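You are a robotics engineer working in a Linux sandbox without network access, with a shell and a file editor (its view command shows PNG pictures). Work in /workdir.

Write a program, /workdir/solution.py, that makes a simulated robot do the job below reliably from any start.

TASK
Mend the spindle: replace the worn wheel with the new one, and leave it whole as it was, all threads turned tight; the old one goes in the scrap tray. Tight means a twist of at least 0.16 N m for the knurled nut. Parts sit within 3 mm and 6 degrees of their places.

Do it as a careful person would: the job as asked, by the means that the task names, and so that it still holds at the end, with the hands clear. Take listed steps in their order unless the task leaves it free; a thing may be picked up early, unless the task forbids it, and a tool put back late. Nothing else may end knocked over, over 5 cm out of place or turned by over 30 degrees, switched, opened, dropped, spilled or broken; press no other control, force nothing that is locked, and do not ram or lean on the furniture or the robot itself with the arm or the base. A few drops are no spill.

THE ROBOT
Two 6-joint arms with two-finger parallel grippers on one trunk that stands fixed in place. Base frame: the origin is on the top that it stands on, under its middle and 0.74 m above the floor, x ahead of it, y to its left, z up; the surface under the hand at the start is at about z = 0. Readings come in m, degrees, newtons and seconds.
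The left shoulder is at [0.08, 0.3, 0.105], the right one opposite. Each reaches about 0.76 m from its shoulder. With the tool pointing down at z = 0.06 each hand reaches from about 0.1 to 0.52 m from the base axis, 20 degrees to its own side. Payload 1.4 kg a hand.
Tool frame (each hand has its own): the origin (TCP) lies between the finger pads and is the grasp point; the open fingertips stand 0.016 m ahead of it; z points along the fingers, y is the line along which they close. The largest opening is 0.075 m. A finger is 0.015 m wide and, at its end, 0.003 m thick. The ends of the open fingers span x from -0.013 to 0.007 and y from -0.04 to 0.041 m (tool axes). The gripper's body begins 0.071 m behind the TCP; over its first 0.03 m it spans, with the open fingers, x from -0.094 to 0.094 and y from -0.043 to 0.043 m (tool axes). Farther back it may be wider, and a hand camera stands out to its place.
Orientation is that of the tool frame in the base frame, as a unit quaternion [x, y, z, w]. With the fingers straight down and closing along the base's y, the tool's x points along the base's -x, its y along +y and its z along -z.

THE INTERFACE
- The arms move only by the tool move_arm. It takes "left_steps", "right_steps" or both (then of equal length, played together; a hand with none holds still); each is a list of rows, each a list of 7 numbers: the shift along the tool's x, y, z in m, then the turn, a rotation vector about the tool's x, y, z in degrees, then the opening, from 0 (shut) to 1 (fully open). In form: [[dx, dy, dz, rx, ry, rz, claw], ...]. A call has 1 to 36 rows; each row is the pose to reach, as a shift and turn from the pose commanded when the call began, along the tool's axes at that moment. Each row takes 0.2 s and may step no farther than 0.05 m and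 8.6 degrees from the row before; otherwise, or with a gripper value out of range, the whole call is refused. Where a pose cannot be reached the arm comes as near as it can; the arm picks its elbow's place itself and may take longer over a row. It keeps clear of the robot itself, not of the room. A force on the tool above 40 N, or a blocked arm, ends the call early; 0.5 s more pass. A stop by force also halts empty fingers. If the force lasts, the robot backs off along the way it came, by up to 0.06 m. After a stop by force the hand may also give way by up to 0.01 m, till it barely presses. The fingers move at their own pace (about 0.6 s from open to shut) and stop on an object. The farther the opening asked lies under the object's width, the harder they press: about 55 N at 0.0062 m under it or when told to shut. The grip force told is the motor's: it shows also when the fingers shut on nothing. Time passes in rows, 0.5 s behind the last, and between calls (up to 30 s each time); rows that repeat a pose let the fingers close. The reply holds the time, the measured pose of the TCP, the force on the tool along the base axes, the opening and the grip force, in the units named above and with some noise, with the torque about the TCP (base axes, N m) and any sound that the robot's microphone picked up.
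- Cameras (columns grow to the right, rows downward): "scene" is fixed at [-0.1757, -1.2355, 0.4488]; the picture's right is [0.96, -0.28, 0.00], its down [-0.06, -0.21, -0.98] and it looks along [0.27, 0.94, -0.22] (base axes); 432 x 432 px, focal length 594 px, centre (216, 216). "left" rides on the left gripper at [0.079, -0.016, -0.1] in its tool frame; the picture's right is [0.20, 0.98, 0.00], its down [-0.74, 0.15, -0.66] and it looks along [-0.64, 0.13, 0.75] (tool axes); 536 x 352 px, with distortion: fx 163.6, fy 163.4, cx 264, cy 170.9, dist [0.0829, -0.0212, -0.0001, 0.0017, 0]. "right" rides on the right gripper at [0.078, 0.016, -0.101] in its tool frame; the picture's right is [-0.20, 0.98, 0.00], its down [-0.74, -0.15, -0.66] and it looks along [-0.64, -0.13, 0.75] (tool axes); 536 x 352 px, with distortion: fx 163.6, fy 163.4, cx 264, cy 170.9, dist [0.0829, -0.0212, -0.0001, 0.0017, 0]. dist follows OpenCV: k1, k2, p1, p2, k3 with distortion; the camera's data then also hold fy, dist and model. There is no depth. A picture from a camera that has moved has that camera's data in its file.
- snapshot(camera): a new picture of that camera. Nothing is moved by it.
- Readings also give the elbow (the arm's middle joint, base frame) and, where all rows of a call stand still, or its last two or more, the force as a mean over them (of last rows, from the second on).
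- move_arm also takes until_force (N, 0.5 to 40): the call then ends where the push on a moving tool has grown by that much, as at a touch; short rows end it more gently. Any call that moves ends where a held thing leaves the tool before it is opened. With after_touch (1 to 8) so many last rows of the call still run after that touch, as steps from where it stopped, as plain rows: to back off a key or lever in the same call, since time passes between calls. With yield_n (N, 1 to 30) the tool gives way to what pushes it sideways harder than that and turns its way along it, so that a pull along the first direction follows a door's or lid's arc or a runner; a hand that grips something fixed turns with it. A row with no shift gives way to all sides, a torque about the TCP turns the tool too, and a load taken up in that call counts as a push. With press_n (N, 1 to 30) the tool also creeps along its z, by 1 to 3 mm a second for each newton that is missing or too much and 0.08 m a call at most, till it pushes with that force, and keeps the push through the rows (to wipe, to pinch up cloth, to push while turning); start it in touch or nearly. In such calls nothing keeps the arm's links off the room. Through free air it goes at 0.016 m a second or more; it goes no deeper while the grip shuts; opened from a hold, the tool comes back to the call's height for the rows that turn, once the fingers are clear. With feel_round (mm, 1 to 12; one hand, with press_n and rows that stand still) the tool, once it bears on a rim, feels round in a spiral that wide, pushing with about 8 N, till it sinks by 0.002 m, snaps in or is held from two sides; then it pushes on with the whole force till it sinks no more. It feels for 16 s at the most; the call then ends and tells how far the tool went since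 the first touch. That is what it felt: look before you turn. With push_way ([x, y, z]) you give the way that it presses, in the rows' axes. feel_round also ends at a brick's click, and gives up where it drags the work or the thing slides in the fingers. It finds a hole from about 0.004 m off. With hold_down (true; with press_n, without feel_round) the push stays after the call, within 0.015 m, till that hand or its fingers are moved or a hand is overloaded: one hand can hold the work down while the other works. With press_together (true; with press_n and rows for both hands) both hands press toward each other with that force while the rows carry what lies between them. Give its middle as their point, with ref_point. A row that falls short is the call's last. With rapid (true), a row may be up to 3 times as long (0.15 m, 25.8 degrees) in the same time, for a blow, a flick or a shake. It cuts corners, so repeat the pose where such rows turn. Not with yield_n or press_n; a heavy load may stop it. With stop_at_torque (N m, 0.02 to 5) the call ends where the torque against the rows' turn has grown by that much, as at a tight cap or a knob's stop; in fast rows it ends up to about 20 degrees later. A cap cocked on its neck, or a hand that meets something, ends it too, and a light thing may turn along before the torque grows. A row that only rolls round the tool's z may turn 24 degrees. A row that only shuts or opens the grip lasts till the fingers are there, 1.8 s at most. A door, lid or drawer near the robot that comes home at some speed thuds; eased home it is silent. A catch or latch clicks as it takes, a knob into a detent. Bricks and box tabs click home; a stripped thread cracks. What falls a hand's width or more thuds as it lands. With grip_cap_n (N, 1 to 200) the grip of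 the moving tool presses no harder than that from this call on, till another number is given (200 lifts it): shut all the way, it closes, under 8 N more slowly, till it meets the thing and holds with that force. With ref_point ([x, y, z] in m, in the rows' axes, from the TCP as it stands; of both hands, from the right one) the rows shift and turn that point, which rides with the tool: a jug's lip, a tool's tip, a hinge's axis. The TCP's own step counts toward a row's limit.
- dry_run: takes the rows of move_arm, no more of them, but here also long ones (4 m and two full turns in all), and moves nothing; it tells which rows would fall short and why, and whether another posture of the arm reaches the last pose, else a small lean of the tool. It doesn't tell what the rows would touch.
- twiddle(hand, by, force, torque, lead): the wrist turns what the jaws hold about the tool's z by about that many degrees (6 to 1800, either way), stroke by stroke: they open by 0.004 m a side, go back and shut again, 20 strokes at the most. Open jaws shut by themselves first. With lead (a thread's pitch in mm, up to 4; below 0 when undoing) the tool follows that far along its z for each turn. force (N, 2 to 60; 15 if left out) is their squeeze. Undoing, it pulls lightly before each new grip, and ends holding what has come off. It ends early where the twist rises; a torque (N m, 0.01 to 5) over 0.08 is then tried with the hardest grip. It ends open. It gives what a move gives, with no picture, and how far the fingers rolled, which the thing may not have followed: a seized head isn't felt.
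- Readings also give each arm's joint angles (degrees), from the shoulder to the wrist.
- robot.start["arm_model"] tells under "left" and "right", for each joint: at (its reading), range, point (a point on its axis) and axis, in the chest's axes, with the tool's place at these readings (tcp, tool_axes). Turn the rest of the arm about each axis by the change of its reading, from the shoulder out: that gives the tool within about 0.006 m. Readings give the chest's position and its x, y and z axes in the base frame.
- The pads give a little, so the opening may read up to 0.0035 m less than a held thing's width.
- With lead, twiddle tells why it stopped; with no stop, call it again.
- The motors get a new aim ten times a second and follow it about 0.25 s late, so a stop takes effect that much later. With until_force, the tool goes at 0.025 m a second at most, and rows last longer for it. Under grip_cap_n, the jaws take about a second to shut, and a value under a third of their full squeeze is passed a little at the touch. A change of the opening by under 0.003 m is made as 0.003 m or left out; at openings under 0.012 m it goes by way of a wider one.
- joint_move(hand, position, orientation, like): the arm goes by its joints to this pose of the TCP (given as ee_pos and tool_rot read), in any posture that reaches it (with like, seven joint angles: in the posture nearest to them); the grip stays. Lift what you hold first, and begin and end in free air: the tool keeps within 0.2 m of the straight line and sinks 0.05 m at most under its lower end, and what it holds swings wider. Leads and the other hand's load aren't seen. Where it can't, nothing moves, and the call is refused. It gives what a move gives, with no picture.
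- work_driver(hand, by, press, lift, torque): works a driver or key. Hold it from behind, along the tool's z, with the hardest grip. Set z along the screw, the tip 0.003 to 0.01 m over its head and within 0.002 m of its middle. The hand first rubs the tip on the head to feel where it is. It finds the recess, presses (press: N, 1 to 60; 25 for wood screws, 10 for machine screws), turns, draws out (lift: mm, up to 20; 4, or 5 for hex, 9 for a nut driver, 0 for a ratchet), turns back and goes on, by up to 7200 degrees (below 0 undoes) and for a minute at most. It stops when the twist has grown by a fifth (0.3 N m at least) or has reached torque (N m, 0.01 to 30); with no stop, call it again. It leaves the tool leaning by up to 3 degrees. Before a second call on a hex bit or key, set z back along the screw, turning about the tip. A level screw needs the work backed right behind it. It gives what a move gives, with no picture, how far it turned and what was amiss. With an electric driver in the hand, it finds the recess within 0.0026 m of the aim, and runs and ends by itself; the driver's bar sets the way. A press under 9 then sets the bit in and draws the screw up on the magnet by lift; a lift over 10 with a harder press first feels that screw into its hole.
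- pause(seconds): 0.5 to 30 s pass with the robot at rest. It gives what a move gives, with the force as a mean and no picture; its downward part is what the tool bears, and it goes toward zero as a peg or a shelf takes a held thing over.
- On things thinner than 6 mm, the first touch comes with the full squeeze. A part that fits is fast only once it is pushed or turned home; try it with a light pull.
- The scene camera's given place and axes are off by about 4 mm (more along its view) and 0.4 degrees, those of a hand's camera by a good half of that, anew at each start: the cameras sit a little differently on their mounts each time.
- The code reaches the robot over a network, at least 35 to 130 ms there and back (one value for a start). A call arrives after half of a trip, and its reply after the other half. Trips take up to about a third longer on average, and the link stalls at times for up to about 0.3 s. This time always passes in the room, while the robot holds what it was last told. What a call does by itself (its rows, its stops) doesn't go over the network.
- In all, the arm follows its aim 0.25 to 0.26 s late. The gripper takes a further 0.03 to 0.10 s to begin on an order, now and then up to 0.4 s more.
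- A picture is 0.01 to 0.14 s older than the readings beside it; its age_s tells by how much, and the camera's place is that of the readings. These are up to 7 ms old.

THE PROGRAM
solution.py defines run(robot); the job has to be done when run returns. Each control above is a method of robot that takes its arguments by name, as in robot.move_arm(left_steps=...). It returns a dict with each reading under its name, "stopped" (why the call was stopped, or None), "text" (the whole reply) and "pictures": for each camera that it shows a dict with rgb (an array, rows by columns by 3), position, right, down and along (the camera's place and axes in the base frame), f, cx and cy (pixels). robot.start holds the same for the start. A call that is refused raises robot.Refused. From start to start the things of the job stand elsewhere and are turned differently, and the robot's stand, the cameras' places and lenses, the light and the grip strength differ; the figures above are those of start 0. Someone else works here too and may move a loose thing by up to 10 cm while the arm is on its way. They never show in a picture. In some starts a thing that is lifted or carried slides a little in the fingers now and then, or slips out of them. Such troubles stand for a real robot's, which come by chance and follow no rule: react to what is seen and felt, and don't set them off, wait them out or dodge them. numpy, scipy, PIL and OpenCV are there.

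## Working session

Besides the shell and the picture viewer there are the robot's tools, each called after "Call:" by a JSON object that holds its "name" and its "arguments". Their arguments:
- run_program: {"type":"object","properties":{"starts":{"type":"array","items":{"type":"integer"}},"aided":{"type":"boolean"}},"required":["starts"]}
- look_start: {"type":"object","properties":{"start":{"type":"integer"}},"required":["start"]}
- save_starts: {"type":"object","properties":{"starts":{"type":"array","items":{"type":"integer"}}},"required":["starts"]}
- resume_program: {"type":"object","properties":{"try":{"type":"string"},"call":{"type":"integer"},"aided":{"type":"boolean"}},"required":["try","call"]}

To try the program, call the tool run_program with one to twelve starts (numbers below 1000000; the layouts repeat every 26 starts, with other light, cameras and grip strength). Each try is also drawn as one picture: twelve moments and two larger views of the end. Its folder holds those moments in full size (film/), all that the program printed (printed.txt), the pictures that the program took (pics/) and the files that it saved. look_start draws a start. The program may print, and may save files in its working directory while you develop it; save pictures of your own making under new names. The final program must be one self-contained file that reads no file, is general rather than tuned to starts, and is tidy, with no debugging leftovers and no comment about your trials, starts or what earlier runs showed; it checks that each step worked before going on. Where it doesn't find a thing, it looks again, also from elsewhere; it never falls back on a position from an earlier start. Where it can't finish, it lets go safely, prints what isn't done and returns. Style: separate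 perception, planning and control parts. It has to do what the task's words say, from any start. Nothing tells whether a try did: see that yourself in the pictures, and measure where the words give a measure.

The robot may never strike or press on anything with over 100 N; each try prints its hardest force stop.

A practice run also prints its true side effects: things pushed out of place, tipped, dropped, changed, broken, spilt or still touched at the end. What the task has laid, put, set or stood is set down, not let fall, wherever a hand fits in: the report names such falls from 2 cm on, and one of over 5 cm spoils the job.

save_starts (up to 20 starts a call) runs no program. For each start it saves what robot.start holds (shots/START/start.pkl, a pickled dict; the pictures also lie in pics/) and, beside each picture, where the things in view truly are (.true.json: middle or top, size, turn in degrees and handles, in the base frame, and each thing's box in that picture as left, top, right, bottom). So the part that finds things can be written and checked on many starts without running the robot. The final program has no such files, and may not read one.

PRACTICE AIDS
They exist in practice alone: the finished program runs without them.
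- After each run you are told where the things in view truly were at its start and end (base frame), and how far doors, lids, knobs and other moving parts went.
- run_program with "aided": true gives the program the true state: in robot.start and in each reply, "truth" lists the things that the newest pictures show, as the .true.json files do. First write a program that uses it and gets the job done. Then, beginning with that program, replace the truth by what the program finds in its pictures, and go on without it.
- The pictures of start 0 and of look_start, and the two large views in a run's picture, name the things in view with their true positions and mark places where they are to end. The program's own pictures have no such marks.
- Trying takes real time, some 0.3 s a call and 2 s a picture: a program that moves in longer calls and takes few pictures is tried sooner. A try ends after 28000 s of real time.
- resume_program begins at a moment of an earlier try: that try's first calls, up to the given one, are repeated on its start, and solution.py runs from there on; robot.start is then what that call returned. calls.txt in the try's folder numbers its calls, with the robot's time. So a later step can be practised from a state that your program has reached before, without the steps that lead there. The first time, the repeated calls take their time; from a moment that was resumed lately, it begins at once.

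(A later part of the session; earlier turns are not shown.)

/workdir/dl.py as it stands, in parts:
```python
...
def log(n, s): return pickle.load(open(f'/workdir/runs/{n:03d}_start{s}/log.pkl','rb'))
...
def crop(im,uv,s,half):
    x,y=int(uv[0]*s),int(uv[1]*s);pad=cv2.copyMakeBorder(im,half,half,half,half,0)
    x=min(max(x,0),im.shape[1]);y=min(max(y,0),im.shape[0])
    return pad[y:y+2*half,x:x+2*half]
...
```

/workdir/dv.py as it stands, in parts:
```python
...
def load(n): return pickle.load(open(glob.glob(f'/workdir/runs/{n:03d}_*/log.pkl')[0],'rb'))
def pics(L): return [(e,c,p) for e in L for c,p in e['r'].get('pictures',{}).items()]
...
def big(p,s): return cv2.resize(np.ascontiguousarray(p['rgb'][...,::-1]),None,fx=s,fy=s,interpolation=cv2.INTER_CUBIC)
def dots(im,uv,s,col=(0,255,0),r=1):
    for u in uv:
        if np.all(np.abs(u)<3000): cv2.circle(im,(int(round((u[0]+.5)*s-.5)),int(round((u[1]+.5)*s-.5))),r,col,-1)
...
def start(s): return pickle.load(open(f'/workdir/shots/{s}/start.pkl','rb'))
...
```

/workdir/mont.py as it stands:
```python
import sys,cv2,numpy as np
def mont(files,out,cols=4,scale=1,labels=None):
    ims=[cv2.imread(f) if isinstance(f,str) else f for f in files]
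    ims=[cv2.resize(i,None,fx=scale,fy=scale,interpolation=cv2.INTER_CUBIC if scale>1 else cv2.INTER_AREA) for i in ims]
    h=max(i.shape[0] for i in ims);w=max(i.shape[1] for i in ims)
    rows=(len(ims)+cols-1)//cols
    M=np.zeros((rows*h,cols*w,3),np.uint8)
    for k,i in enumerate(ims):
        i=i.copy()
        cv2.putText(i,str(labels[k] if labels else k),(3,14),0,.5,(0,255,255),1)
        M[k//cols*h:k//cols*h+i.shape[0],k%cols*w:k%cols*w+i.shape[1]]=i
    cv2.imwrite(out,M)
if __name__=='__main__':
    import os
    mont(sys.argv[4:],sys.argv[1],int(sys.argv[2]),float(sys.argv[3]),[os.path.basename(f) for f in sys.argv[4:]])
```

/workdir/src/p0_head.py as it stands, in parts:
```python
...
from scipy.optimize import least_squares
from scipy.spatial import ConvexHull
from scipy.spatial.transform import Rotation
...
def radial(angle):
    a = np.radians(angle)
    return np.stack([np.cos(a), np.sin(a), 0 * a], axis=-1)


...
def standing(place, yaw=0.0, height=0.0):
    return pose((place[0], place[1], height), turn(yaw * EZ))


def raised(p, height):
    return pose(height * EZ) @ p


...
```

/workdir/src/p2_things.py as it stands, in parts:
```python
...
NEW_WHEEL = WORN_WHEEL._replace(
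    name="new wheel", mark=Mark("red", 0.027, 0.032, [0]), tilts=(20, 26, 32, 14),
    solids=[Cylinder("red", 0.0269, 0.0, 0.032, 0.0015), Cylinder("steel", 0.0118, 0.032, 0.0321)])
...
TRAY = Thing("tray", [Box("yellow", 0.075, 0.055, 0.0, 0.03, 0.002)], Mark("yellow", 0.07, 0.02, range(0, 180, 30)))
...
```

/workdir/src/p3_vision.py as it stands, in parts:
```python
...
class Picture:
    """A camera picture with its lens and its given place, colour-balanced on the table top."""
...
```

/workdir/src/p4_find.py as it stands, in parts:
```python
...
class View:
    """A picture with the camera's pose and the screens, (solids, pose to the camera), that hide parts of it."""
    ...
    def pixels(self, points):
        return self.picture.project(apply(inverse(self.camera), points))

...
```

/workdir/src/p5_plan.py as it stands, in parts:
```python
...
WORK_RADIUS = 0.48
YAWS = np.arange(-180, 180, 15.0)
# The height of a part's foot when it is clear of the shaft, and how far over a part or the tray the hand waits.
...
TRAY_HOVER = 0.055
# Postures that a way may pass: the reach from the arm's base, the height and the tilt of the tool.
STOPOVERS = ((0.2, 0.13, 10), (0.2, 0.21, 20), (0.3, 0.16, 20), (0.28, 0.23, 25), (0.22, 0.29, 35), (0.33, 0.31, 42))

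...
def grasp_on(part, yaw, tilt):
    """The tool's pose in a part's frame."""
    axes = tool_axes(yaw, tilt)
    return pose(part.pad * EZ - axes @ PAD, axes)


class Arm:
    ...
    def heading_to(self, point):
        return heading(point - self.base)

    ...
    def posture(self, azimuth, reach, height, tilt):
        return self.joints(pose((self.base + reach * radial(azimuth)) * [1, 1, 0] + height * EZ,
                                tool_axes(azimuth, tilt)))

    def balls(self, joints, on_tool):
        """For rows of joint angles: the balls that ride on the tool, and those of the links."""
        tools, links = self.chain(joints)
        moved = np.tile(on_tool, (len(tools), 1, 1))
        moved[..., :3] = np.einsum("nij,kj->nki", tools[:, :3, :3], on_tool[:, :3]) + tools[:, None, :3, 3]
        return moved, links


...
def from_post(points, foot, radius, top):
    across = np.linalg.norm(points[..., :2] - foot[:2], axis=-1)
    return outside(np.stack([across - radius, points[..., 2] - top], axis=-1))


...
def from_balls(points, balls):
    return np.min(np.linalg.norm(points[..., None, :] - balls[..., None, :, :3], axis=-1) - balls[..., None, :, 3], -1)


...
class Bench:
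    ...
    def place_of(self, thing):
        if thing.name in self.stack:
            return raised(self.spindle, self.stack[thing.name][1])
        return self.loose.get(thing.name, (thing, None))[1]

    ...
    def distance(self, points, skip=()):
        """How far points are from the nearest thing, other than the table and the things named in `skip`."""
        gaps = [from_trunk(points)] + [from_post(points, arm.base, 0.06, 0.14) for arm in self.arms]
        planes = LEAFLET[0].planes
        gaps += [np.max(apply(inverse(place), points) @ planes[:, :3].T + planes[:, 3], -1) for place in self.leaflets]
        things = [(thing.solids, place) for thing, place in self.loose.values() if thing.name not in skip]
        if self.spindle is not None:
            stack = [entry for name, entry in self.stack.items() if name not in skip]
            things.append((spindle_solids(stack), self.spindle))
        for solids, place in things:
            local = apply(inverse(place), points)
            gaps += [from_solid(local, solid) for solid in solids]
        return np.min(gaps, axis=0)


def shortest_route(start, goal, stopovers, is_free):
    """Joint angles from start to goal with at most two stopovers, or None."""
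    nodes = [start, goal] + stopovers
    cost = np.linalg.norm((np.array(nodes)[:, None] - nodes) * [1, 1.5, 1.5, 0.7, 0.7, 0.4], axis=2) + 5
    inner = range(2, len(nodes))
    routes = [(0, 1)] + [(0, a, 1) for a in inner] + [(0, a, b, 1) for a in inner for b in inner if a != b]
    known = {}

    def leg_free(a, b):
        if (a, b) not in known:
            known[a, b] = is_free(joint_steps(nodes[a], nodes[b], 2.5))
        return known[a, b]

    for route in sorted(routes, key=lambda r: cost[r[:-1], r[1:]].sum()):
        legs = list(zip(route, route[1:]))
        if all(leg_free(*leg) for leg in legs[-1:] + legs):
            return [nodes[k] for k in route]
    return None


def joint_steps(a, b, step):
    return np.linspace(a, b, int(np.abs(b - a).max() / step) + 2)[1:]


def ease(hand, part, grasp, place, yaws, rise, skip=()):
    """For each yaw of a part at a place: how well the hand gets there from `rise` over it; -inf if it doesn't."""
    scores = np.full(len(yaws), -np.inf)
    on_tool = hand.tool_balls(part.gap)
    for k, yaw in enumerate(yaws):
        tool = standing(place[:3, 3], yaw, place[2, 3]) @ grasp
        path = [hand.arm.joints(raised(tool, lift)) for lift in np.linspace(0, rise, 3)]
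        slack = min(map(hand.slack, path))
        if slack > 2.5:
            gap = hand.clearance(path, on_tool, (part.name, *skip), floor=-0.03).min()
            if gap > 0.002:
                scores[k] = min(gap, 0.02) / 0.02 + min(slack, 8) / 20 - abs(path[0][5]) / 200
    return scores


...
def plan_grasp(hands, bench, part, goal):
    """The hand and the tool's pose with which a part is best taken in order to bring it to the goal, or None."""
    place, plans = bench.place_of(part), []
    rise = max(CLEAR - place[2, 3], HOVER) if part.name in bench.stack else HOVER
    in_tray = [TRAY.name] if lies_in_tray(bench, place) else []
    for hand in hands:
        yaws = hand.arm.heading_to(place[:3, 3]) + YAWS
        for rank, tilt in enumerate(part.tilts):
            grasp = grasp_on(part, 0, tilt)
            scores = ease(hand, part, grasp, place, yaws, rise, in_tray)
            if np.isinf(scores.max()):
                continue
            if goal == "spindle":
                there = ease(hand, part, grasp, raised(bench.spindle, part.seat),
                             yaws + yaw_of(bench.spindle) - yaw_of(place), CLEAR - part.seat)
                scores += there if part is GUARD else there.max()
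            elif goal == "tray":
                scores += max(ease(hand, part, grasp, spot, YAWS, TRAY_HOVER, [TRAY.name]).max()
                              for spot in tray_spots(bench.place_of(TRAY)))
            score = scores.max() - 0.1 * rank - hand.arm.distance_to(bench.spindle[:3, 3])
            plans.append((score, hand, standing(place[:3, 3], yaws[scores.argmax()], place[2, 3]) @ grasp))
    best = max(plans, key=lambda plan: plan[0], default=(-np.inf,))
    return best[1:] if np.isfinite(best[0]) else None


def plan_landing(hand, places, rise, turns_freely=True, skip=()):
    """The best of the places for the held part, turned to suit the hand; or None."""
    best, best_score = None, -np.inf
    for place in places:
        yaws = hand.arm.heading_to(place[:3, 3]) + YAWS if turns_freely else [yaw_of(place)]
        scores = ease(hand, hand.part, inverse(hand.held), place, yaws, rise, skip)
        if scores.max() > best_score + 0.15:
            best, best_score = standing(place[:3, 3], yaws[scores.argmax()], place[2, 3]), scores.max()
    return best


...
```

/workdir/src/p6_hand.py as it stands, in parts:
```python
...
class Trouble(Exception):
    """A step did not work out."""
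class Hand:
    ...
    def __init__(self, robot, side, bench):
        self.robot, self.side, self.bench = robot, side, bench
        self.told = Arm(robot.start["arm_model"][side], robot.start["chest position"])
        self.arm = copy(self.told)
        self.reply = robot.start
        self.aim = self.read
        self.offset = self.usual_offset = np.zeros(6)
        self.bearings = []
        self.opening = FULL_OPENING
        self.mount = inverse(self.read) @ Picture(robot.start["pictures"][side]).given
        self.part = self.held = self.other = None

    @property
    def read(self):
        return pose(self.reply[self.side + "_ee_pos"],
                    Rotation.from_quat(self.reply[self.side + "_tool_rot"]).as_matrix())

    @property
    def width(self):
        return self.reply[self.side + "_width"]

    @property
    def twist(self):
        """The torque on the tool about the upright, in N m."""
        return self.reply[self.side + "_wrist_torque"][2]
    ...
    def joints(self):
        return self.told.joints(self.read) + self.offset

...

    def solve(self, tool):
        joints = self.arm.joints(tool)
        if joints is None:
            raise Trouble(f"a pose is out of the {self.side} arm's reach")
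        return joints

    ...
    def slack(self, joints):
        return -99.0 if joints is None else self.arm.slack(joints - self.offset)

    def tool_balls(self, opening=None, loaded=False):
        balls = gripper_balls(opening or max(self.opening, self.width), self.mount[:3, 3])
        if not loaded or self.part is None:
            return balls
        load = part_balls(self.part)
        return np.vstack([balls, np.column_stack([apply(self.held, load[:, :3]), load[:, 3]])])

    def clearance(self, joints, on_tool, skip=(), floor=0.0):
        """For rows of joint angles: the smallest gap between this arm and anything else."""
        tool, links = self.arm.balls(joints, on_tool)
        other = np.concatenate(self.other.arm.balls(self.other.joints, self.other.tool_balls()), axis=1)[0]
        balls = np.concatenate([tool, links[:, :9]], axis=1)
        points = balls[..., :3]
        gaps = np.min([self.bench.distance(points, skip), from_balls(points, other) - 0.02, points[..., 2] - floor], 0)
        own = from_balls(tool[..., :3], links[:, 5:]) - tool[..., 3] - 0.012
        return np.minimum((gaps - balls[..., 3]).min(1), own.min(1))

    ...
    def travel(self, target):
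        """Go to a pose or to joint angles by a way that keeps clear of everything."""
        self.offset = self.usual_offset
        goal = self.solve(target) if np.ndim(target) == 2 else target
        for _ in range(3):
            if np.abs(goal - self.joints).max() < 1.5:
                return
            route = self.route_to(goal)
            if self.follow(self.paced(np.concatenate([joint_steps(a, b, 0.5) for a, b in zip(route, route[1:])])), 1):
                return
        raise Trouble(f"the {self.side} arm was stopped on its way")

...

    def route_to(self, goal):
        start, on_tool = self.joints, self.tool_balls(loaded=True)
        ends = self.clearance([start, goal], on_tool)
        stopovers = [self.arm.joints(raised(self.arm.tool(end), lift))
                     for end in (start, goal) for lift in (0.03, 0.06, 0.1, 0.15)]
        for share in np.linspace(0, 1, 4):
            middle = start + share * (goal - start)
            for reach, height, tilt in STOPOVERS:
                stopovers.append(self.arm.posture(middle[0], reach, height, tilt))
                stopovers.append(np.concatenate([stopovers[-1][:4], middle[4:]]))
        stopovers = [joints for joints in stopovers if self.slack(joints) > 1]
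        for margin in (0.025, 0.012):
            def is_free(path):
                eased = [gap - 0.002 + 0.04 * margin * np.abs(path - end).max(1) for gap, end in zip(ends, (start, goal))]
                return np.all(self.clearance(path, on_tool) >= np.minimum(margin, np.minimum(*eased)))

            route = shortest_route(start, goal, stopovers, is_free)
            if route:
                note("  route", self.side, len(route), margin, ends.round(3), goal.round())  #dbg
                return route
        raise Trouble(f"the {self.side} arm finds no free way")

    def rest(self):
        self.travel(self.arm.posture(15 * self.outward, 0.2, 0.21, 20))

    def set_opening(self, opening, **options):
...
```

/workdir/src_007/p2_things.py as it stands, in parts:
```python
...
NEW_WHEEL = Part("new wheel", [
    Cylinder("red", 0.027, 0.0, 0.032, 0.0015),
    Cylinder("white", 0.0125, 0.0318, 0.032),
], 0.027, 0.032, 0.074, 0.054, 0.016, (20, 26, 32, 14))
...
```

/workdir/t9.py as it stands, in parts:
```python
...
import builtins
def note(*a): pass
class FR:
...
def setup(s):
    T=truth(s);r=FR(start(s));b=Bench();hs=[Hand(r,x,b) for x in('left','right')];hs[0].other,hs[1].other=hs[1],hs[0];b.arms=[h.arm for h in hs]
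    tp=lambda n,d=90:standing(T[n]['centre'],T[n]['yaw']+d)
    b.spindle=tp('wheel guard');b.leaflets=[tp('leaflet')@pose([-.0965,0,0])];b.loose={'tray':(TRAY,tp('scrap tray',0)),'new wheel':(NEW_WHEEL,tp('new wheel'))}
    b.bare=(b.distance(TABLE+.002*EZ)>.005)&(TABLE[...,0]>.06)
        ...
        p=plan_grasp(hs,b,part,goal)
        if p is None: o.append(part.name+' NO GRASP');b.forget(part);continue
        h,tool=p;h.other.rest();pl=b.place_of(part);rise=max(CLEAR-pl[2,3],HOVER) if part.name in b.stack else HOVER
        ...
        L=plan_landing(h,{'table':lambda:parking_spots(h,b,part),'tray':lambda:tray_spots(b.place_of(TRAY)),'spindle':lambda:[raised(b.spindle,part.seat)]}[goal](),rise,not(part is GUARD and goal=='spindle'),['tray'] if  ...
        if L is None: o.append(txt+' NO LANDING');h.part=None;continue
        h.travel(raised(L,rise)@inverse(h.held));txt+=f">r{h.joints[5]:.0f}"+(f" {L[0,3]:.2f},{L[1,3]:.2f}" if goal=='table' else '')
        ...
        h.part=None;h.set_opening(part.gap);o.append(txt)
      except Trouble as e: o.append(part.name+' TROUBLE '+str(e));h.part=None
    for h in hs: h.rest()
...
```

```bash
cd /workdir && python3 - <<'EOF'
s=open('src/p6_hand.py').read()
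s=s.replace('''        """For rows of joint angles: the smallest gap between this arm and anything else."""
        tool, links = self.arm.balls(joints, on_tool)
        other = np.concatenate(self.other.arm.balls(self.other.joints, self.other.tool_balls()), axis=1)[0]
''','''        """For rows of joint angles: the smallest gap between this arm and anything else, the other arm resting."""
        tool, links = self.arm.balls(joints, on_tool)
        other = np.concatenate(self.other.arm.balls(self.other.at_rest, self.other.tool_balls()), axis=1)[0]
''').replace('''    def solve(self, tool):''','''    @property
    def at_rest(self):
        return self.arm.posture(15 * self.outward, 0.2, 0.21, 20)

    def solve(self, tool):''').replace('''    def rest(self):
        self.travel(self.arm.posture(15 * self.outward, 0.2, 0.21, 20))
''','''    def rest(self):
        self.travel(self.at_rest)
''')
open('src/p6_hand.py','w').write(s)
EOF
cat > t10.py <<'EOF'
from t9 import *
for s in (2,16,25,19):
    r,b,hs=setup(s);b.stack={};pl=b.place_of(NEW_WHEEL);print('==',s,pl[:2,3],hs[0].arm.low,hs[0].arm.high)
    for h in hs:
        for tilt in (8,14,20,26,32,38):
            o=[]
            for y in YAWS:
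                T=standing(pl[:3,3],y+h.arm.heading_to(pl[:3,3]))@grasp_on(NEW_WHEEL,0,tilt);q=[h.arm.joints(raised(T,l)) for l in(0,.04)];sl=min(map(h.slack,q))
                if sl>0:
                    g=h.clearance(q,h.tool_balls(.07),['new wheel'],-.03).min()
                    if g>-.02: o.append(f'{y:.0f}:s{sl:.0f},g{g*1e3:.0f}')
            if o: print(h.side,tilt,' '.join(o))
EOF
python3 t10.py
```

```text
== 2 [ 0.166 -0.238] [-148.  -88.    2.  -88.  -88. -118.] [148. 118. 175.  88.  88. 118.]
left 26 -30:s3,g-19
left 32 -45:s5,g-20 -30:s8,g-19 -15:s10,g-19 0:s10,g-18 15:s10,g-14 30:s8,g-15 45:s5,g-18
left 38 0:s13,g-12 15:s13,g-13 30:s11,g-15
right 8 -105:s14,g-18 -90:s16,g-12 -75:s18,g-11 -60:s20,g-5 -45:s22,g5 -30:s23,g-7 45:s22,g-17 60:s20,g-5 75:s18,g-11 90:s16,g-12 105:s14,g-18
right 14 -105:s12,g-18 -90:s15,g-12 -75:s18,g-13 -60:s20,g-10 -45:s23,g-2 -30:s23,g-8 45:s23,g-15 60:s20,g-10 75:s18,g-13 90:s15,g-12 105:s12,g-18
right 20 -105:s3,g-16 -90:s13,g-11 -75:s16,g-15 -60:s20,g-14 -45:s22,g-7 -30:s21,g-6 45:s22,g-12 60:s20,g-14 75:s16,g-15 90:s13,g-11 105:s3,g-16
right 26 -90:s9,g-12 -75:s14,g-15 -60:s18,g-16 -45:s20,g-11 -30:s18,g-7 45:s20,g-11 60:s18,g-16 75:s14,g-15 90:s9,g-12
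right 32 -75:s11,g-15 -60:s15,g-19 -45:s18,g-15 -30:s16,g-12 45:s18,g-15 60:s15,g-19 75:s11,g-15
right 38 -75:s4,g-15 -45:s17,g-20 -30:s14,g-18 45:s17,g-20 75:s4,g-15
== 16 [ 0.151 -0.248] [-148.  -88.    2.  -88.  -88. -118.] [148. 118. 175.  88.  88. 118.]
left 32 -45:s3,g-9
left 38 -45:s7,g2 -30:s10,g-10
right 8 -45:s19,g-11 -30:s20,g-16
right 14 -45:s19,g-17 -30:s21,g-15 45:s19,g-18
right 20 -30:s19,g-14
right 26 -30:s17,g-17
== 25 [0.107 0.071] [-148.  -88.    2.  -88.  -88. -118.] [148. 118. 175.  88.  88. 118.]
left 8 -120:s2,g-6 -90:s25,g-4 -75:s25,g-4 -60:s25,g-10 -45:s25,g-13 -30:s25,g-16 -15:s25,g-17 0:s25,g-17 15:s25,g-18 30:s25,g-16 45:s25,g-12 60:s25,g-7 75:s25,g-7 90:s25,g-7 105:s17,g-9 120:s2,g-14
left 14 -105:s12,g-19 -90:s25,g-2 -75:s26,g-8 -60:s26,g-11 -45:s26,g-14 -30:s26,g-17 -15:s26,g-17 0:s26,g-16 15:s26,g-17 30:s26,g-14 45:s26,g-9 60:s26,g-4 75:s26,g-3 90:s25,g-14 105:s12,g-19
left 20 -105:s7,g-12 -90:s23,g-5 -75:s26,g-12 -60:s27,g-12 -45:s27,g-15 -30:s27,g-18 -15:s28,g-18 0:s28,g-16 15:s28,g-16 30:s27,g-13 45:s27,g-7 60:s27,g-2 75:s26,g-8 90:s23,g-20
left 26 -105:s2,g-16 -90:s18,g-8 -75:s26,g-15 -60:s27,g-13 -45:s28,g-17 -30:s28,g-19 -15:s29,g-18 0:s29,g-15 15:s29,g-14 30:s28,g-11 45:s28,g-5 60:s27,g1 75:s26,g-12
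left 32 -90:s12,g-20 -75:s26,g-20 -60:s28,g-15 -45:s29,g-18 -30:s27,g-19 -15:s25,g-18 0:s24,g-15 15:s25,g-13 30:s27,g-9 45:s29,g-2 60:s28,g3 75:s26,g-11
left 38 -60:s28,g-18 -45:s28,g-19 -15:s19,g-18 0:s18,g-18 15:s19,g-12 30:s22,g-7 45:s28,g-0 60:s28,g-1 75:s24,g-9
right 8 -120:s0,g-13 -105:s16,g-7 -90:s17,g-7 -75:s17,g-7 -60:s16,g-7 -45:s16,g-13 -30:s16,g-17 -15:s16,g-18 0:s16,g-16 15:s16,g-17 30:s16,g-16 45:s16,g-11 60:s16,g-9 75:s17,g-1 90:s17,g7 105:s16,g-18 120:s0,g-17
right 14 -105:s13,g-4 -90:s17,g-4 -75:s17,g-4 -60:s17,g-6 -30:s18,g-15 -15:s18,g-17 0:s18,g-16 15:s18,g-18 30:s18,g-17 45:s18,g-13 60:s17,g-11 75:s17,g-6 90:s17,g-2 105:s13,g-13
right 20 -105:s9,g-2 -90:s17,g0 -75:s18,g-1 -60:s18,g-12 -30:s20,g-19 -15:s20,g-16 0:s20,g-15 15:s20,g-18 30:s20,g-18 45:s19,g-14 60:s18,g-12 75:s18,g-10 90:s17,g-14 105:s9,g-9
right 26 -105:s6,g1 -90:s16,g6 -75:s18,g-4 -15:s22,g-18 0:s22,g-15 15:s22,g-18 30:s21,g-18 45:s20,g-16 60:s19,g-13 75:s18,g-13 90:s16,g-15 105:s6,g-12
right 32 -105:s2,g3 -90:s16,g6 -75:s18,g-3 -15:s24,g-16 0:s24,g-15 15:s24,g-19 30:s23,g-19 45:s22,g-17 60:s20,g-15
right 38 -90:s13,g0 -75:s19,g-3 -15:s25,g-15 0:s26,g-18 15:s25,g-19 45:s23,g-18 60:s21,g-18
== 19 [ 0.094 -0.094] [-148.  -88.    2.  -88.  -88. -118.] [148. 118. 175.  88.  88. 118.]
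left 8 -120:s0,g10 -105:s15,g-3 -90:s15,g-16 -75:s15,g3 -60:s15,g3 -45:s15,g-5 -30:s14,g-9 -15:s14,g-10 0:s14,g-10 15:s14,g-9 30:s14,g-7 45:s15,g-7 60:s15,g-7 75:s15,g-4 90:s15,g-2 105:s15,g-7 120:s0,g-7
left 14 -105:s13,g-4 -75:s15,g-0 -60:s16,g-1 -45:s16,g-8 -30:s16,g-11 -15:s17,g-11 0:s17,g-11 15:s17,g-8 30:s16,g-16 45:s16,g-11 60:s16,g-4 75:s15,g2 90:s15,g5 105:s13,g-2
left 20 -105:s9,g-4 -75:s16,g-3 -60:s17,g-6 -45:s18,g-11 -30:s18,g-12 -15:s19,g-12 0:s19,g-12 15:s19,g-12 45:s18,g-19 60:s17,g-8 75:s16,g8 90:s15,g11 105:s9,g3
left 26 -105:s6,g-10 -90:s15,g-19 -75:s16,g-10 -60:s18,g-10 -45:s19,g-13 -30:s20,g-13 -15:s21,g-13 0:s21,g-13 60:s18,g-14 75:s16,g14 90:s15,g14 105:s6,g9
left 32 -45:s20,g-15 -30:s22,g-15 -15:s22,g-15 0:s23,g-13 60:s19,g-15 75:s17,g13 90:s14,g8 105:s2,g9
left 38 -45:s22,g-18 -30:s23,g-18 -15:s24,g-18 0:s24,g-12 60:s20,g-14 75:s17,g7 90:s11,g3
right 8 -120:s2,g-7 -105:s18,g-7 -90:s25,g-4 -75:s27,g-2 -60:s26,g-7 -45:s26,g-7 -30:s26,g-7 -15:s26,g-8 0:s26,g-10 15:s26,g-10 30:s26,g-10 45:s26,g-7 60:s26,g0 75:s27,g10 90:s25,g9 105:s18,g3 120:s2,g-17
right 14 -105:s12,g-14 -90:s24,g1 -75:s27,g4 -60:s27,g-3 -45:s27,g-4 -30:s27,g-4 -15:s27,g-7 0:s28,g-10 15:s27,g-11 30:s27,g-11 45:s27,g-9 60:s27,g-4 75:s27,g5 90:s24,g3 105:s12,g0
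right 20 -90:s22,g-9 -75:s27,g11 -60:s28,g3 -45:s28,g-1 -30:s28,g-2 -15:s29,g-5 0:s29,g-11 15:s29,g-12 30:s28,g-12 45:s28,g-12 60:s28,g-8 75:s27,g1 90:s22,g-10 105:s7,g-4
right 26 -90:s17,g-14 -75:s26,g13 -60:s28,g8 -45:s29,g3 -30:s27,g0 -15:s26,g-3 0:s25,g-11 15:s26,g-13 30:s27,g-13 45:s29,g-13 60:s28,g-12 75:s26,g-4 90:s17,g-16 105:s1,g-9
right 32 -90:s11,g-12 -75:s25,g8 -60:s29,g9 -45:s27,g7 -30:s23,g3 -15:s21,g-1 0:s20,g-14 15:s21,g-15 30:s23,g-15 45:s27,g-15 60:s29,g-15 75:s25,g-8 90:s11,g-20
right 38 -90:s4,g-16 -75:s21,g-3 -60:s29,g8 -45:s24,g11 -30:s19,g5 -15:s16,g1 0:s15,g-17 15:s16,g-17 30:s19,g-18 45:s24,g-18 60:s29,g-18 75:s21,g-13
```

```bash
cd /workdir && cat > t11.py <<'EOF'
from dl import *
import dv
ims=[]
L=pickle.load(open(f'runs/006_start16/log.pkl','rb'));ps=[p for e,c,p in dv.pics(L)]
def show(p,base,s,half=300):
    P=Picture(p);v=View(P,P.given);im=big(p,s)
    for z in (0.02,.07,.14): dots(im,v.pixels(np.array([*base,z])+.04*radial(np.arange(0,360,15))),s,(0,255,255))
    dots(im,v.pixels(np.array([[base[0]+x,base[1]+y,0] for x in(-.04,0,.04) for y in(-.1,-.05,0,.05,.1)])),s,(255,0,255),2)
    return crop(im,v.pixels(np.array([*base,.06])),s,half)
ims+= [show(ps[12],(.06,-.3),5),show(ps[10],(.06,-.3),7)]
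for s in (2,0,3,9): ims.append(show(start(s)['pictures']['scene'],(.06,-.3),5))
mont(ims,'v/a.png',3)
EOF
python3 t11.py
```

```text
(no output)
```

View /workdir/v/a.png

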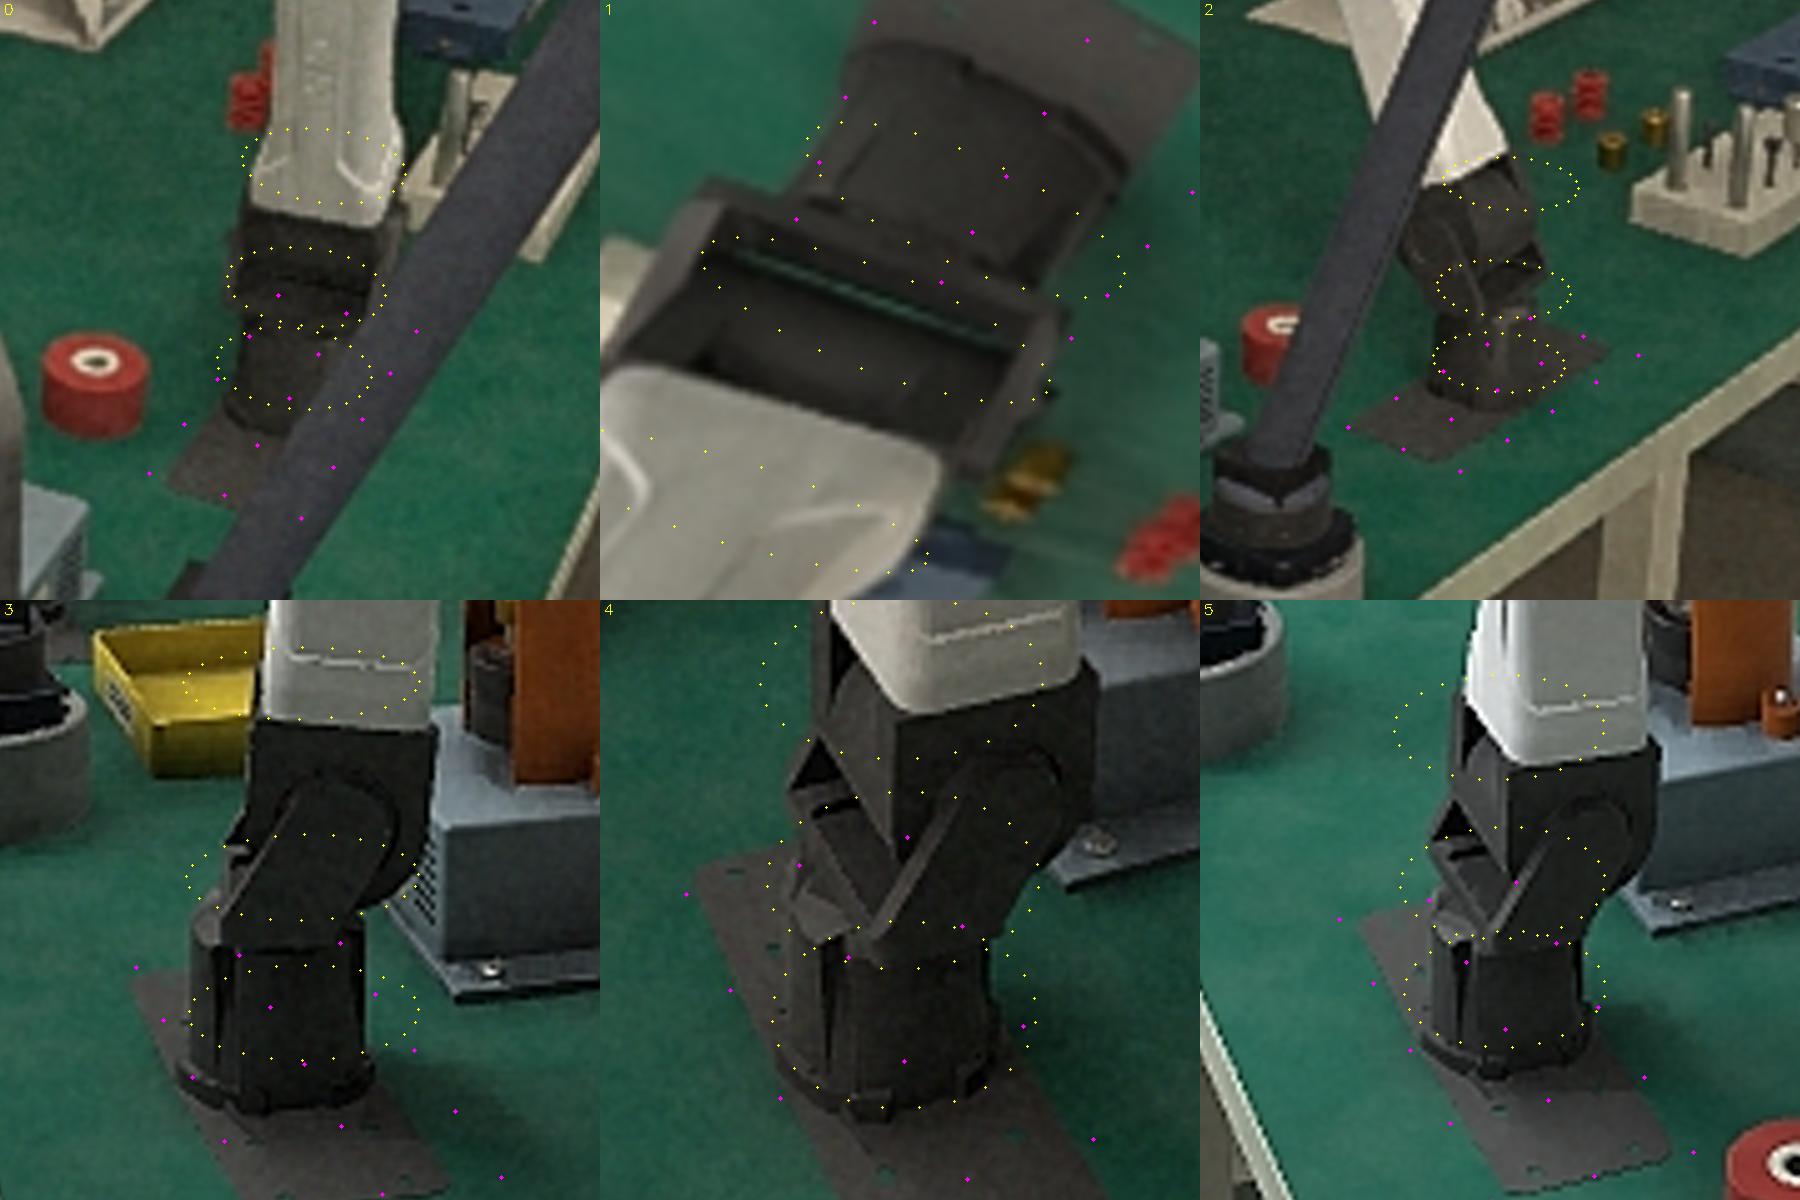

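```bash
cd /workdir && python3 - <<'EOF'
s=open('src/p6_hand.py').read()
s=s.replace("self.arm.posture(15 * self.outward, 0.2, 0.21, 20)","self.arm.posture(45 * self.outward, 0.2, 0.23, 20)")
open('src/p6_hand.py','w').write(s)
s=open('src/p5_plan.py').read()
s=s.replace("from_post(points, arm.base, 0.06, 0.14)","from_post(points, arm.base, 0.042, 0.12)").replace("np.arange(-180, 180, 15.0)","np.arange(-120, 121, 10.0)")
s=s.replace('''            if gap > 0.002:
                scores[k] = min(gap, 0.02) / 0.02 + min(slack, 8) / 20 - abs(path[0][5]) / 200''','''            if gap > -0.003:
                scores[k] = np.interp(gap, [-0.003, 0.005, 0.02], [-1, 0.3, 1]) + min(slack, 8) / 20
                scores[k] -= abs(path[0][5]) / 200''')
s=s.replace("ease(hand, part, grasp, spot, YAWS, TRAY_HOVER, [TRAY.name]).max()","ease(hand, part, grasp, spot, yaws_at(hand, spot), TRAY_HOVER, [TRAY.name]).max()")
s=s.replace("yaws = hand.arm.heading_to(place[:3, 3]) + YAWS if","yaws = yaws_at(hand, place) if").replace("yaws = hand.arm.heading_to(place[:3, 3]) + YAWS\n","yaws = yaws_at(hand, place)\n")
s=s.replace("YAWS = np.arange(-120, 121, 10.0)\n","").replace("def ease(",'''def yaws_at(hand, place):
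    return hand.arm.heading_to(place[:3, 3]) + np.arange(-120, 121, 10.0)


def ease(''')
open('src/p5_plan.py','w').write(s)
s=open('src/p2_things.py').read()
s=s.replace("tilts=(20, 26, 32, 14)","tilts=(20, 26, 32, 14, 38)")
open('src/p2_things.py','w').write(s)
EOF
sed -i "s/o.append(part.name+' NO GRASP');b.forget(part);continue/o.append(part.name+' NO GRASP');break/; s/o.append(txt+' NO LANDING');h.part=None;continue/o.append(txt+' NO LANDING');h.part=None;break/; s/str(e));h.part=None/str(e));h.part=None;break/" t9.py
export OMP_NUM_THREADS=1; (python3 t9.py 2 6 11 16 17 18 19 > /tmp/a.txt 2>&1 &  python3 t9.py $(seq 20 25) > /tmp/b.txt 2>&1; wait); cat /tmp/a.txt /tmp/b.txt
```

```text
2 gu r t25 r0 g19>r1 0.31,-0.35 | nu r t12 r0 g11 n17>r0 0.30,-0.23 | fl r t17 r0 g6>r-0 0.24,-0.48 | wo r t20 r0 g18>r0 | ne r t14 r39 g2>r0 | fl r t17 r-0 g36>r0 | nu r t12 r0 g27 n17>r0 | gu r t25 r0 g54>r-1 339 5s
6 gu l t25 r0 g19>r3 0.44,0.30 | nu l t12 r0 g11 n17>r0 0.34,0.12 | fl l t17 r0 g6>r0 0.31,0.39 | wo l t20 r0 g18>r-32 | ne r t20 r43 g24>r0 | fl l t17 r0 g36>r-0 | nu l t12 r0 g32 n17>r-0 | gu l t25 r0 g111>r-3 373 5s
11 gu r t25 r0 g19>r1 0.22,-0.49 | nu r t12 r0 g11 n17>r10 0.27,-0.25 | fl r t17 r0 g6>r10 0.27,-0.37 | wo r t20 r0 g18>r0 | ne r t20 r20 g5>r-0 | fl r t17 r10 g25>r0 | nu r t12 r10 g26 n17>r0 | gu r t25 r0 g46>r-1 335 5s
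16 guard TROUBLE the right arm finds no free way 83 3s
17 gu r t25 r0 g19>r1 0.29,-0.40 | nu r t12 r0 g11 n17>r0 0.42,-0.35 | fl r t17 r0 g6>r0 0.13,0.11 | wo r t32 r0 g18>r0 | ne r t20 r-52 g19>r0 | fl r t17 r0 g23>r0 | nu r t12 r0 g25 n17>r0 | gu r t25 r-0 g48>r-1 335 5s
18 gu l t25 r0 g19>r3 0.44,0.36 | nu l t12 r0 g11 n17>r-0 0.42,0.22 | fl l t17 r0 g6>r0 0.28,0.43 | wo l t20 r0 g18>r-21 | ne l t20 r-30 g21>r-0 | fl l t17 r0 g36>r-0 | nu l t12 r0 g32 n17>r-0 | gu l t25 r0 g108>r-3 377 6s
19 gu r t25 r0 g19>r1 0.31,-0.31 | nu r t12 r0 g11 n17>r-29 0.43,-0.37 | fl r t17 r0 g6>r-0 0.26,-0.45 | wo r t26 r0 g18>r-0 | ne l t26 r-85 g17>r0 | fl r t17 r0 g36>r-0 | nu r t12 r-29 g20 n17>r-0 | gu r t25 r0 g47>r-1 413 6s
20 gu r t25 r0 g19>r-4 0.32,-0.29 | nu r t12 r0 g11 n17>r-0 0.34,-0.15 | fl r t17 r0 g6>r-20 0.33,-0.04 | wo r t20 r0 g18>r10 | ne r t20 r31 g19>r-0 | fl r t17 r-20 g24>r-0 | nu r t12 r0 g32 n17>r-0 | gu r t25 r-0 g57>r3 314 5s
21 gu r t25 r0 g19>r1 0.28,-0.42 | nu r t12 r0 g11 n17>r-0 0.30,-0.29 | fl r t17 r0 g6>r-0 0.30,-0.21 | wo r t20 r0 g18>r0 | ne r t14 r39 g19>r0 | fl r t17 r0 g36>r0 | nu r t12 r0 g32 n17>r0 | gu r t25 r0 g49>r-1 323 5s
22 gu r t30 r0 g19>r-3 0.20,-0.52 | nu r t12 r0 g11 n17>r0 0.34,-0.51 | fl r t17 r0 g6>r-0 0.27,-0.43 | wo r t20 r-32 g18>r-0 | ne r t14 r39 g14>r-0 | fl r t17 r0 g28>r-0 | nu r t12 r0 g32 n17>r-0 | gu r t30 r0 g50>r3 363 5s
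23 gu r t30 r0 g19>r-3 0.39,-0.43 | nu r t12 r0 g11 n17>r0 0.20,-0.52 | fl r t17 r0 g6>r0 0.30,-0.56 | wo r t20 r-32 g18>r-0 | ne r t20 r31 g35>r-32 | fl r t17 r0 g36>r-0 | nu r t12 r-0 g32 n17>r0 | gu r t30 r0 g73>r3 380 6s
24 gu r t30 r-0 g19>r-3 0.25,-0.59 | nu r t12 r0 g11 n17>r-0 0.20,0.01 | fl r t17 r0 g6>r-0 0.13,0.09 | wo r t20 r-32 g18>r-0 | ne r t20 r31 g33>r-32 | fl r t17 r0 g22>r-0 | nu r t12 r0 g21 n17>r-0 | gu r t30 r0 g111>r3 345 5s
25 gu l t25 r-0 g19>r-3 0.21,0.50 | nu l t12 r-0 g11 n17>r0 0.13,-0.10 | fl l t17 r0 g6>r-0 0.34,0.48 | wo l t20 r-0 g18>r-0 | ne r t26 r85 g6>r-0 | fl l t17 r0 g36>r0 | nu l t12 r0 g25 n17>r0 | gu l t25 r-0 g48>r3 404 5s
```

```bash
cd /workdir && python3 - <<'EOF'
s=open('src/p5_plan.py').read()
a=s.index("def shortest_route");b=s.index("def joint_steps")
s=s[:a]+'''def shortest_route(nodes, is_free):
    """The shortest free chain of the given joint angles from the first to the second, or None."""
    cost = np.linalg.norm((nodes[:, None] - nodes) * [1, 1.5, 1.5, 0.7, 0.7, 0.4], axis=2) + 8
    free = set()
    for _ in range(500):
        length, onward = dijkstra(cost, indices=1, return_predecessors=True)
        if np.isinf(length[0]):
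            break
        route = [0]
        while route[-1] != 1:
            route.append(onward[route[-1]])
        for a, b in zip(route, route[1:]):
            if (a, b) not in free and not is_free(joint_steps(nodes[a], nodes[b], 2.5)):
                cost[a, b] = cost[b, a] = np.inf
                break
            free.add((a, b))
        else:
            return nodes[route]
    return None


def plan_route(hand, goal):
    """Joint angles between which the arm goes from where it is to the goal, clear of everything; or None."""
    arm, start, on_tool = hand.arm, hand.joints, hand.tool_balls(loaded=True)
    ends = hand.clearance([start, goal], on_tool)
    stops = [arm.joints(raised(arm.tool(end), lift)) for end in (start, goal) for lift in (0.03, 0.06, 0.1, 0.15)]
    for middle in np.linspace(start, goal, 6):
        for reach, height, tilt in STOPOVERS:
            stops.append(arm.posture(middle[0], reach, height, tilt))
            stops.append(np.concatenate([stops[-1][:4], middle[4:]]))
    stops = np.unique(np.round([joints for joints in stops if hand.slack(joints) > 1.5]), axis=0)
    for margin in (0.025, 0.015, 0.007):
        def clear(path):
            eased = [gap - 0.002 + 0.04 * margin * np.abs(path - end).max(1) for gap, end in zip(ends, (start, goal))]
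            return hand.clearance(path, on_tool) >= np.minimum(margin, np.minimum(*eased))

        route = shortest_route(np.vstack([start, goal, stops[clear(stops)]]), lambda path: clear(path).all())
        if route is not None:
            note("  route", hand.side, len(route), margin, ends.round(3), goal.round())  #dbg
            return route
    return None


'''+s[b:]
s=s.replace('''STOPOVERS = ((0.2, 0.13, 10), (0.2, 0.21, 20), (0.3, 0.16, 20), (0.28, 0.23, 25), (0.22, 0.29, 35), (0.33, 0.31, 42))''','''STOPOVERS = ((0.2, 0.13, 10), (0.16, 0.2, 12), (0.2, 0.21, 20), (0.3, 0.08, 18), (0.3, 0.16, 20), (0.28, 0.23, 25),
             (0.17, 0.27, 27), (0.22, 0.29, 35), (0.33, 0.31, 42))''')
s=s.replace('''        if slack > 2.5:
''','''        if slack > 2.5 and all(np.abs(path[0] - joints).max() > 8 for joints in hand.barred):
''')
open('src/p5_plan.py','w').write(s)
s=open('src/p6_hand.py').read()
a=s.index("    def route_to");b=s.index("    def rest(")
s=s[:a]+s[b:]
s=s.replace('''            route = self.route_to(goal)
''','''            route = plan_route(self, goal)
            if route is None:
                raise Trouble(f"the {self.side} arm finds no free way")
''').replace("own = from_balls(tool[..., :3], links[:, 5:]) - tool[..., 3] - 0.012","""# The arm's own shape is well known, so a gap to it counts fourfold.
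        own = 4 * (from_balls(tool[..., :3], links[:, 5:]) - tool[..., 3] - 0.012)""").replace("self.bearings = []","self.bearings, self.barred = [], []")
open('src/p6_hand.py','w').write(s)
s=open('src/p0_head.py').read()
s=s.replace("from scipy.spatial import","from scipy.sparse.csgraph import dijkstra\nfrom scipy.spatial import")
open('src/p0_head.py','w').write(s)
EOF
sed -i 's/^def note(\*a): pass/import os;VERB[0]=int(os.environ.get("V",0))/' t9.py
export OMP_NUM_THREADS=1; (V=1 python3 t9.py 16 > /tmp/a.txt 2>&1 &  python3 t9.py 2 0 25 > /tmp/b.txt 2>&1; wait); cat /tmp/a.txt /tmp/b.txt
```

```text
  route left 2 0.025 [0.119 0.11 ] [ 45. -19.  95.  84.   0.   0.]
  route right 2 0.025 [0.016 0.098] [-45. -19.  95.  84.   0.   0.]
  route right 2 0.025 [0.098 0.073] [72. -3. 78. 80.  0.  0.]
  route right 5 0.015 [0.014 0.038] [-38. -24. 120.  59.   1.  -2.]
  route right 3 0.025 [0.026 0.03 ] [72.  4. 88. 77.  0.  0.]
  route right 3 0.025 [0.025 0.021] [-19.   7. 111.  49.   0.   0.]
  route right 4 0.015 [0.021 0.028] [72. -1. 95. 69.  0.  0.]
  route right 3 0.025 [0.016 0.02 ] [82. 38. 67. 58. -6. 20.]
  route right 3 0.025 [0.02 0.11] [-45. -19.  95.  84.   0.   0.]
  route left 2 0.025 [0.11  0.039] [-74.   4.  89.  67.   0.   0.]
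  route left 3 0.025 [0.015 0.029] [-11. -23. 132.  51.   4. -10.]
  route left 3 0.025 [0.033 0.008] [-74.  53.  45.  59. -31.  50.]
  route left 3 0.025 [0.008 0.015] [-74. -13. 110.  44.   0.  -0.]
  route left 2 0.025 [0.037 0.11 ] [ 45. -19.  95.  84.   0.   0.]
  route right 3 0.025 [0.11 0.02] [82. 38. 67. 58. -6. 20.]
  route right 3 0.025 [0.02  0.016] [72. -1. 95. 69.  0.  0.]
  route right 4 0.015 [0.028 0.021] [-19.   7. 111.  49.   0.   0.]
  route right 3 0.025 [0.021 0.015] [72.  3. 90. 74.  0.  0.]
  route right 3 0.025 [0.021 0.026] [-38. -24. 120.  59.   0.   0.]
  route right 5 0.015 [0.038 0.014] [72. -3. 78. 80. -1.  2.]
  route right 2 0.025 [0.07 0.11] [-45. -19.  95.  84.   0.   0.]
16 gu r t25 r0 g19>r-2 0.24,-0.44 | nu r t12 r0 g11 n17>r0 0.35,-0.40 | fl r t17 r0 g6>r20 0.13,0.16 | wo l t20 r0 g18>r-10 | ne l t38 r50 g11>r-0 | fl r t17 r20 g21>r-0 | nu r t12 r0 g16 n17>r-0 | gu r t25 r0 g56>r2 464 13s
2 gu r t25 r0 g19>r1 0.31,-0.35 | nu r t12 r0 g11 n17>r0 0.30,-0.23 | fl r t17 r0 g6>r-0 0.24,-0.48 | wo r t20 r0 g18>r0 | ne r t14 r39 g7>r0 | fl r t17 r-0 g36>r0 | nu r t12 r0 g27 n17>r0 | gu r t25 r0 g82>r-1 340 5s
0 gu r t30 r0 g19>r-3 0.18,-0.58 | nu r t12 r0 g11 n17>r0 0.31,-0.55 | fl r t17 r0 g6>r0 0.28,0.05 | wo r t20 r0 g18>r-0 | ne r t20 r-97 g17>r0 | fl r t17 r0 g36>r-0 | nu r t12 r0 g32 n17>r-0 | gu r t30 r0 g115>r3 354 5s
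25 gu l t25 r-0 g19>r-3 0.21,0.50 | nu l t12 r-0 g11 n17>r0 0.13,-0.10 | fl l t17 r0 g6>r-0 0.34,0.48 | wo l t20 r-0 g18>r0 | ne r t26 r85 g6>r-0 | fl l t17 r0 g36>r0 | nu l t12 r0 g25 n17>r0 | gu l t25 r-0 g76>r3 400 6s
```

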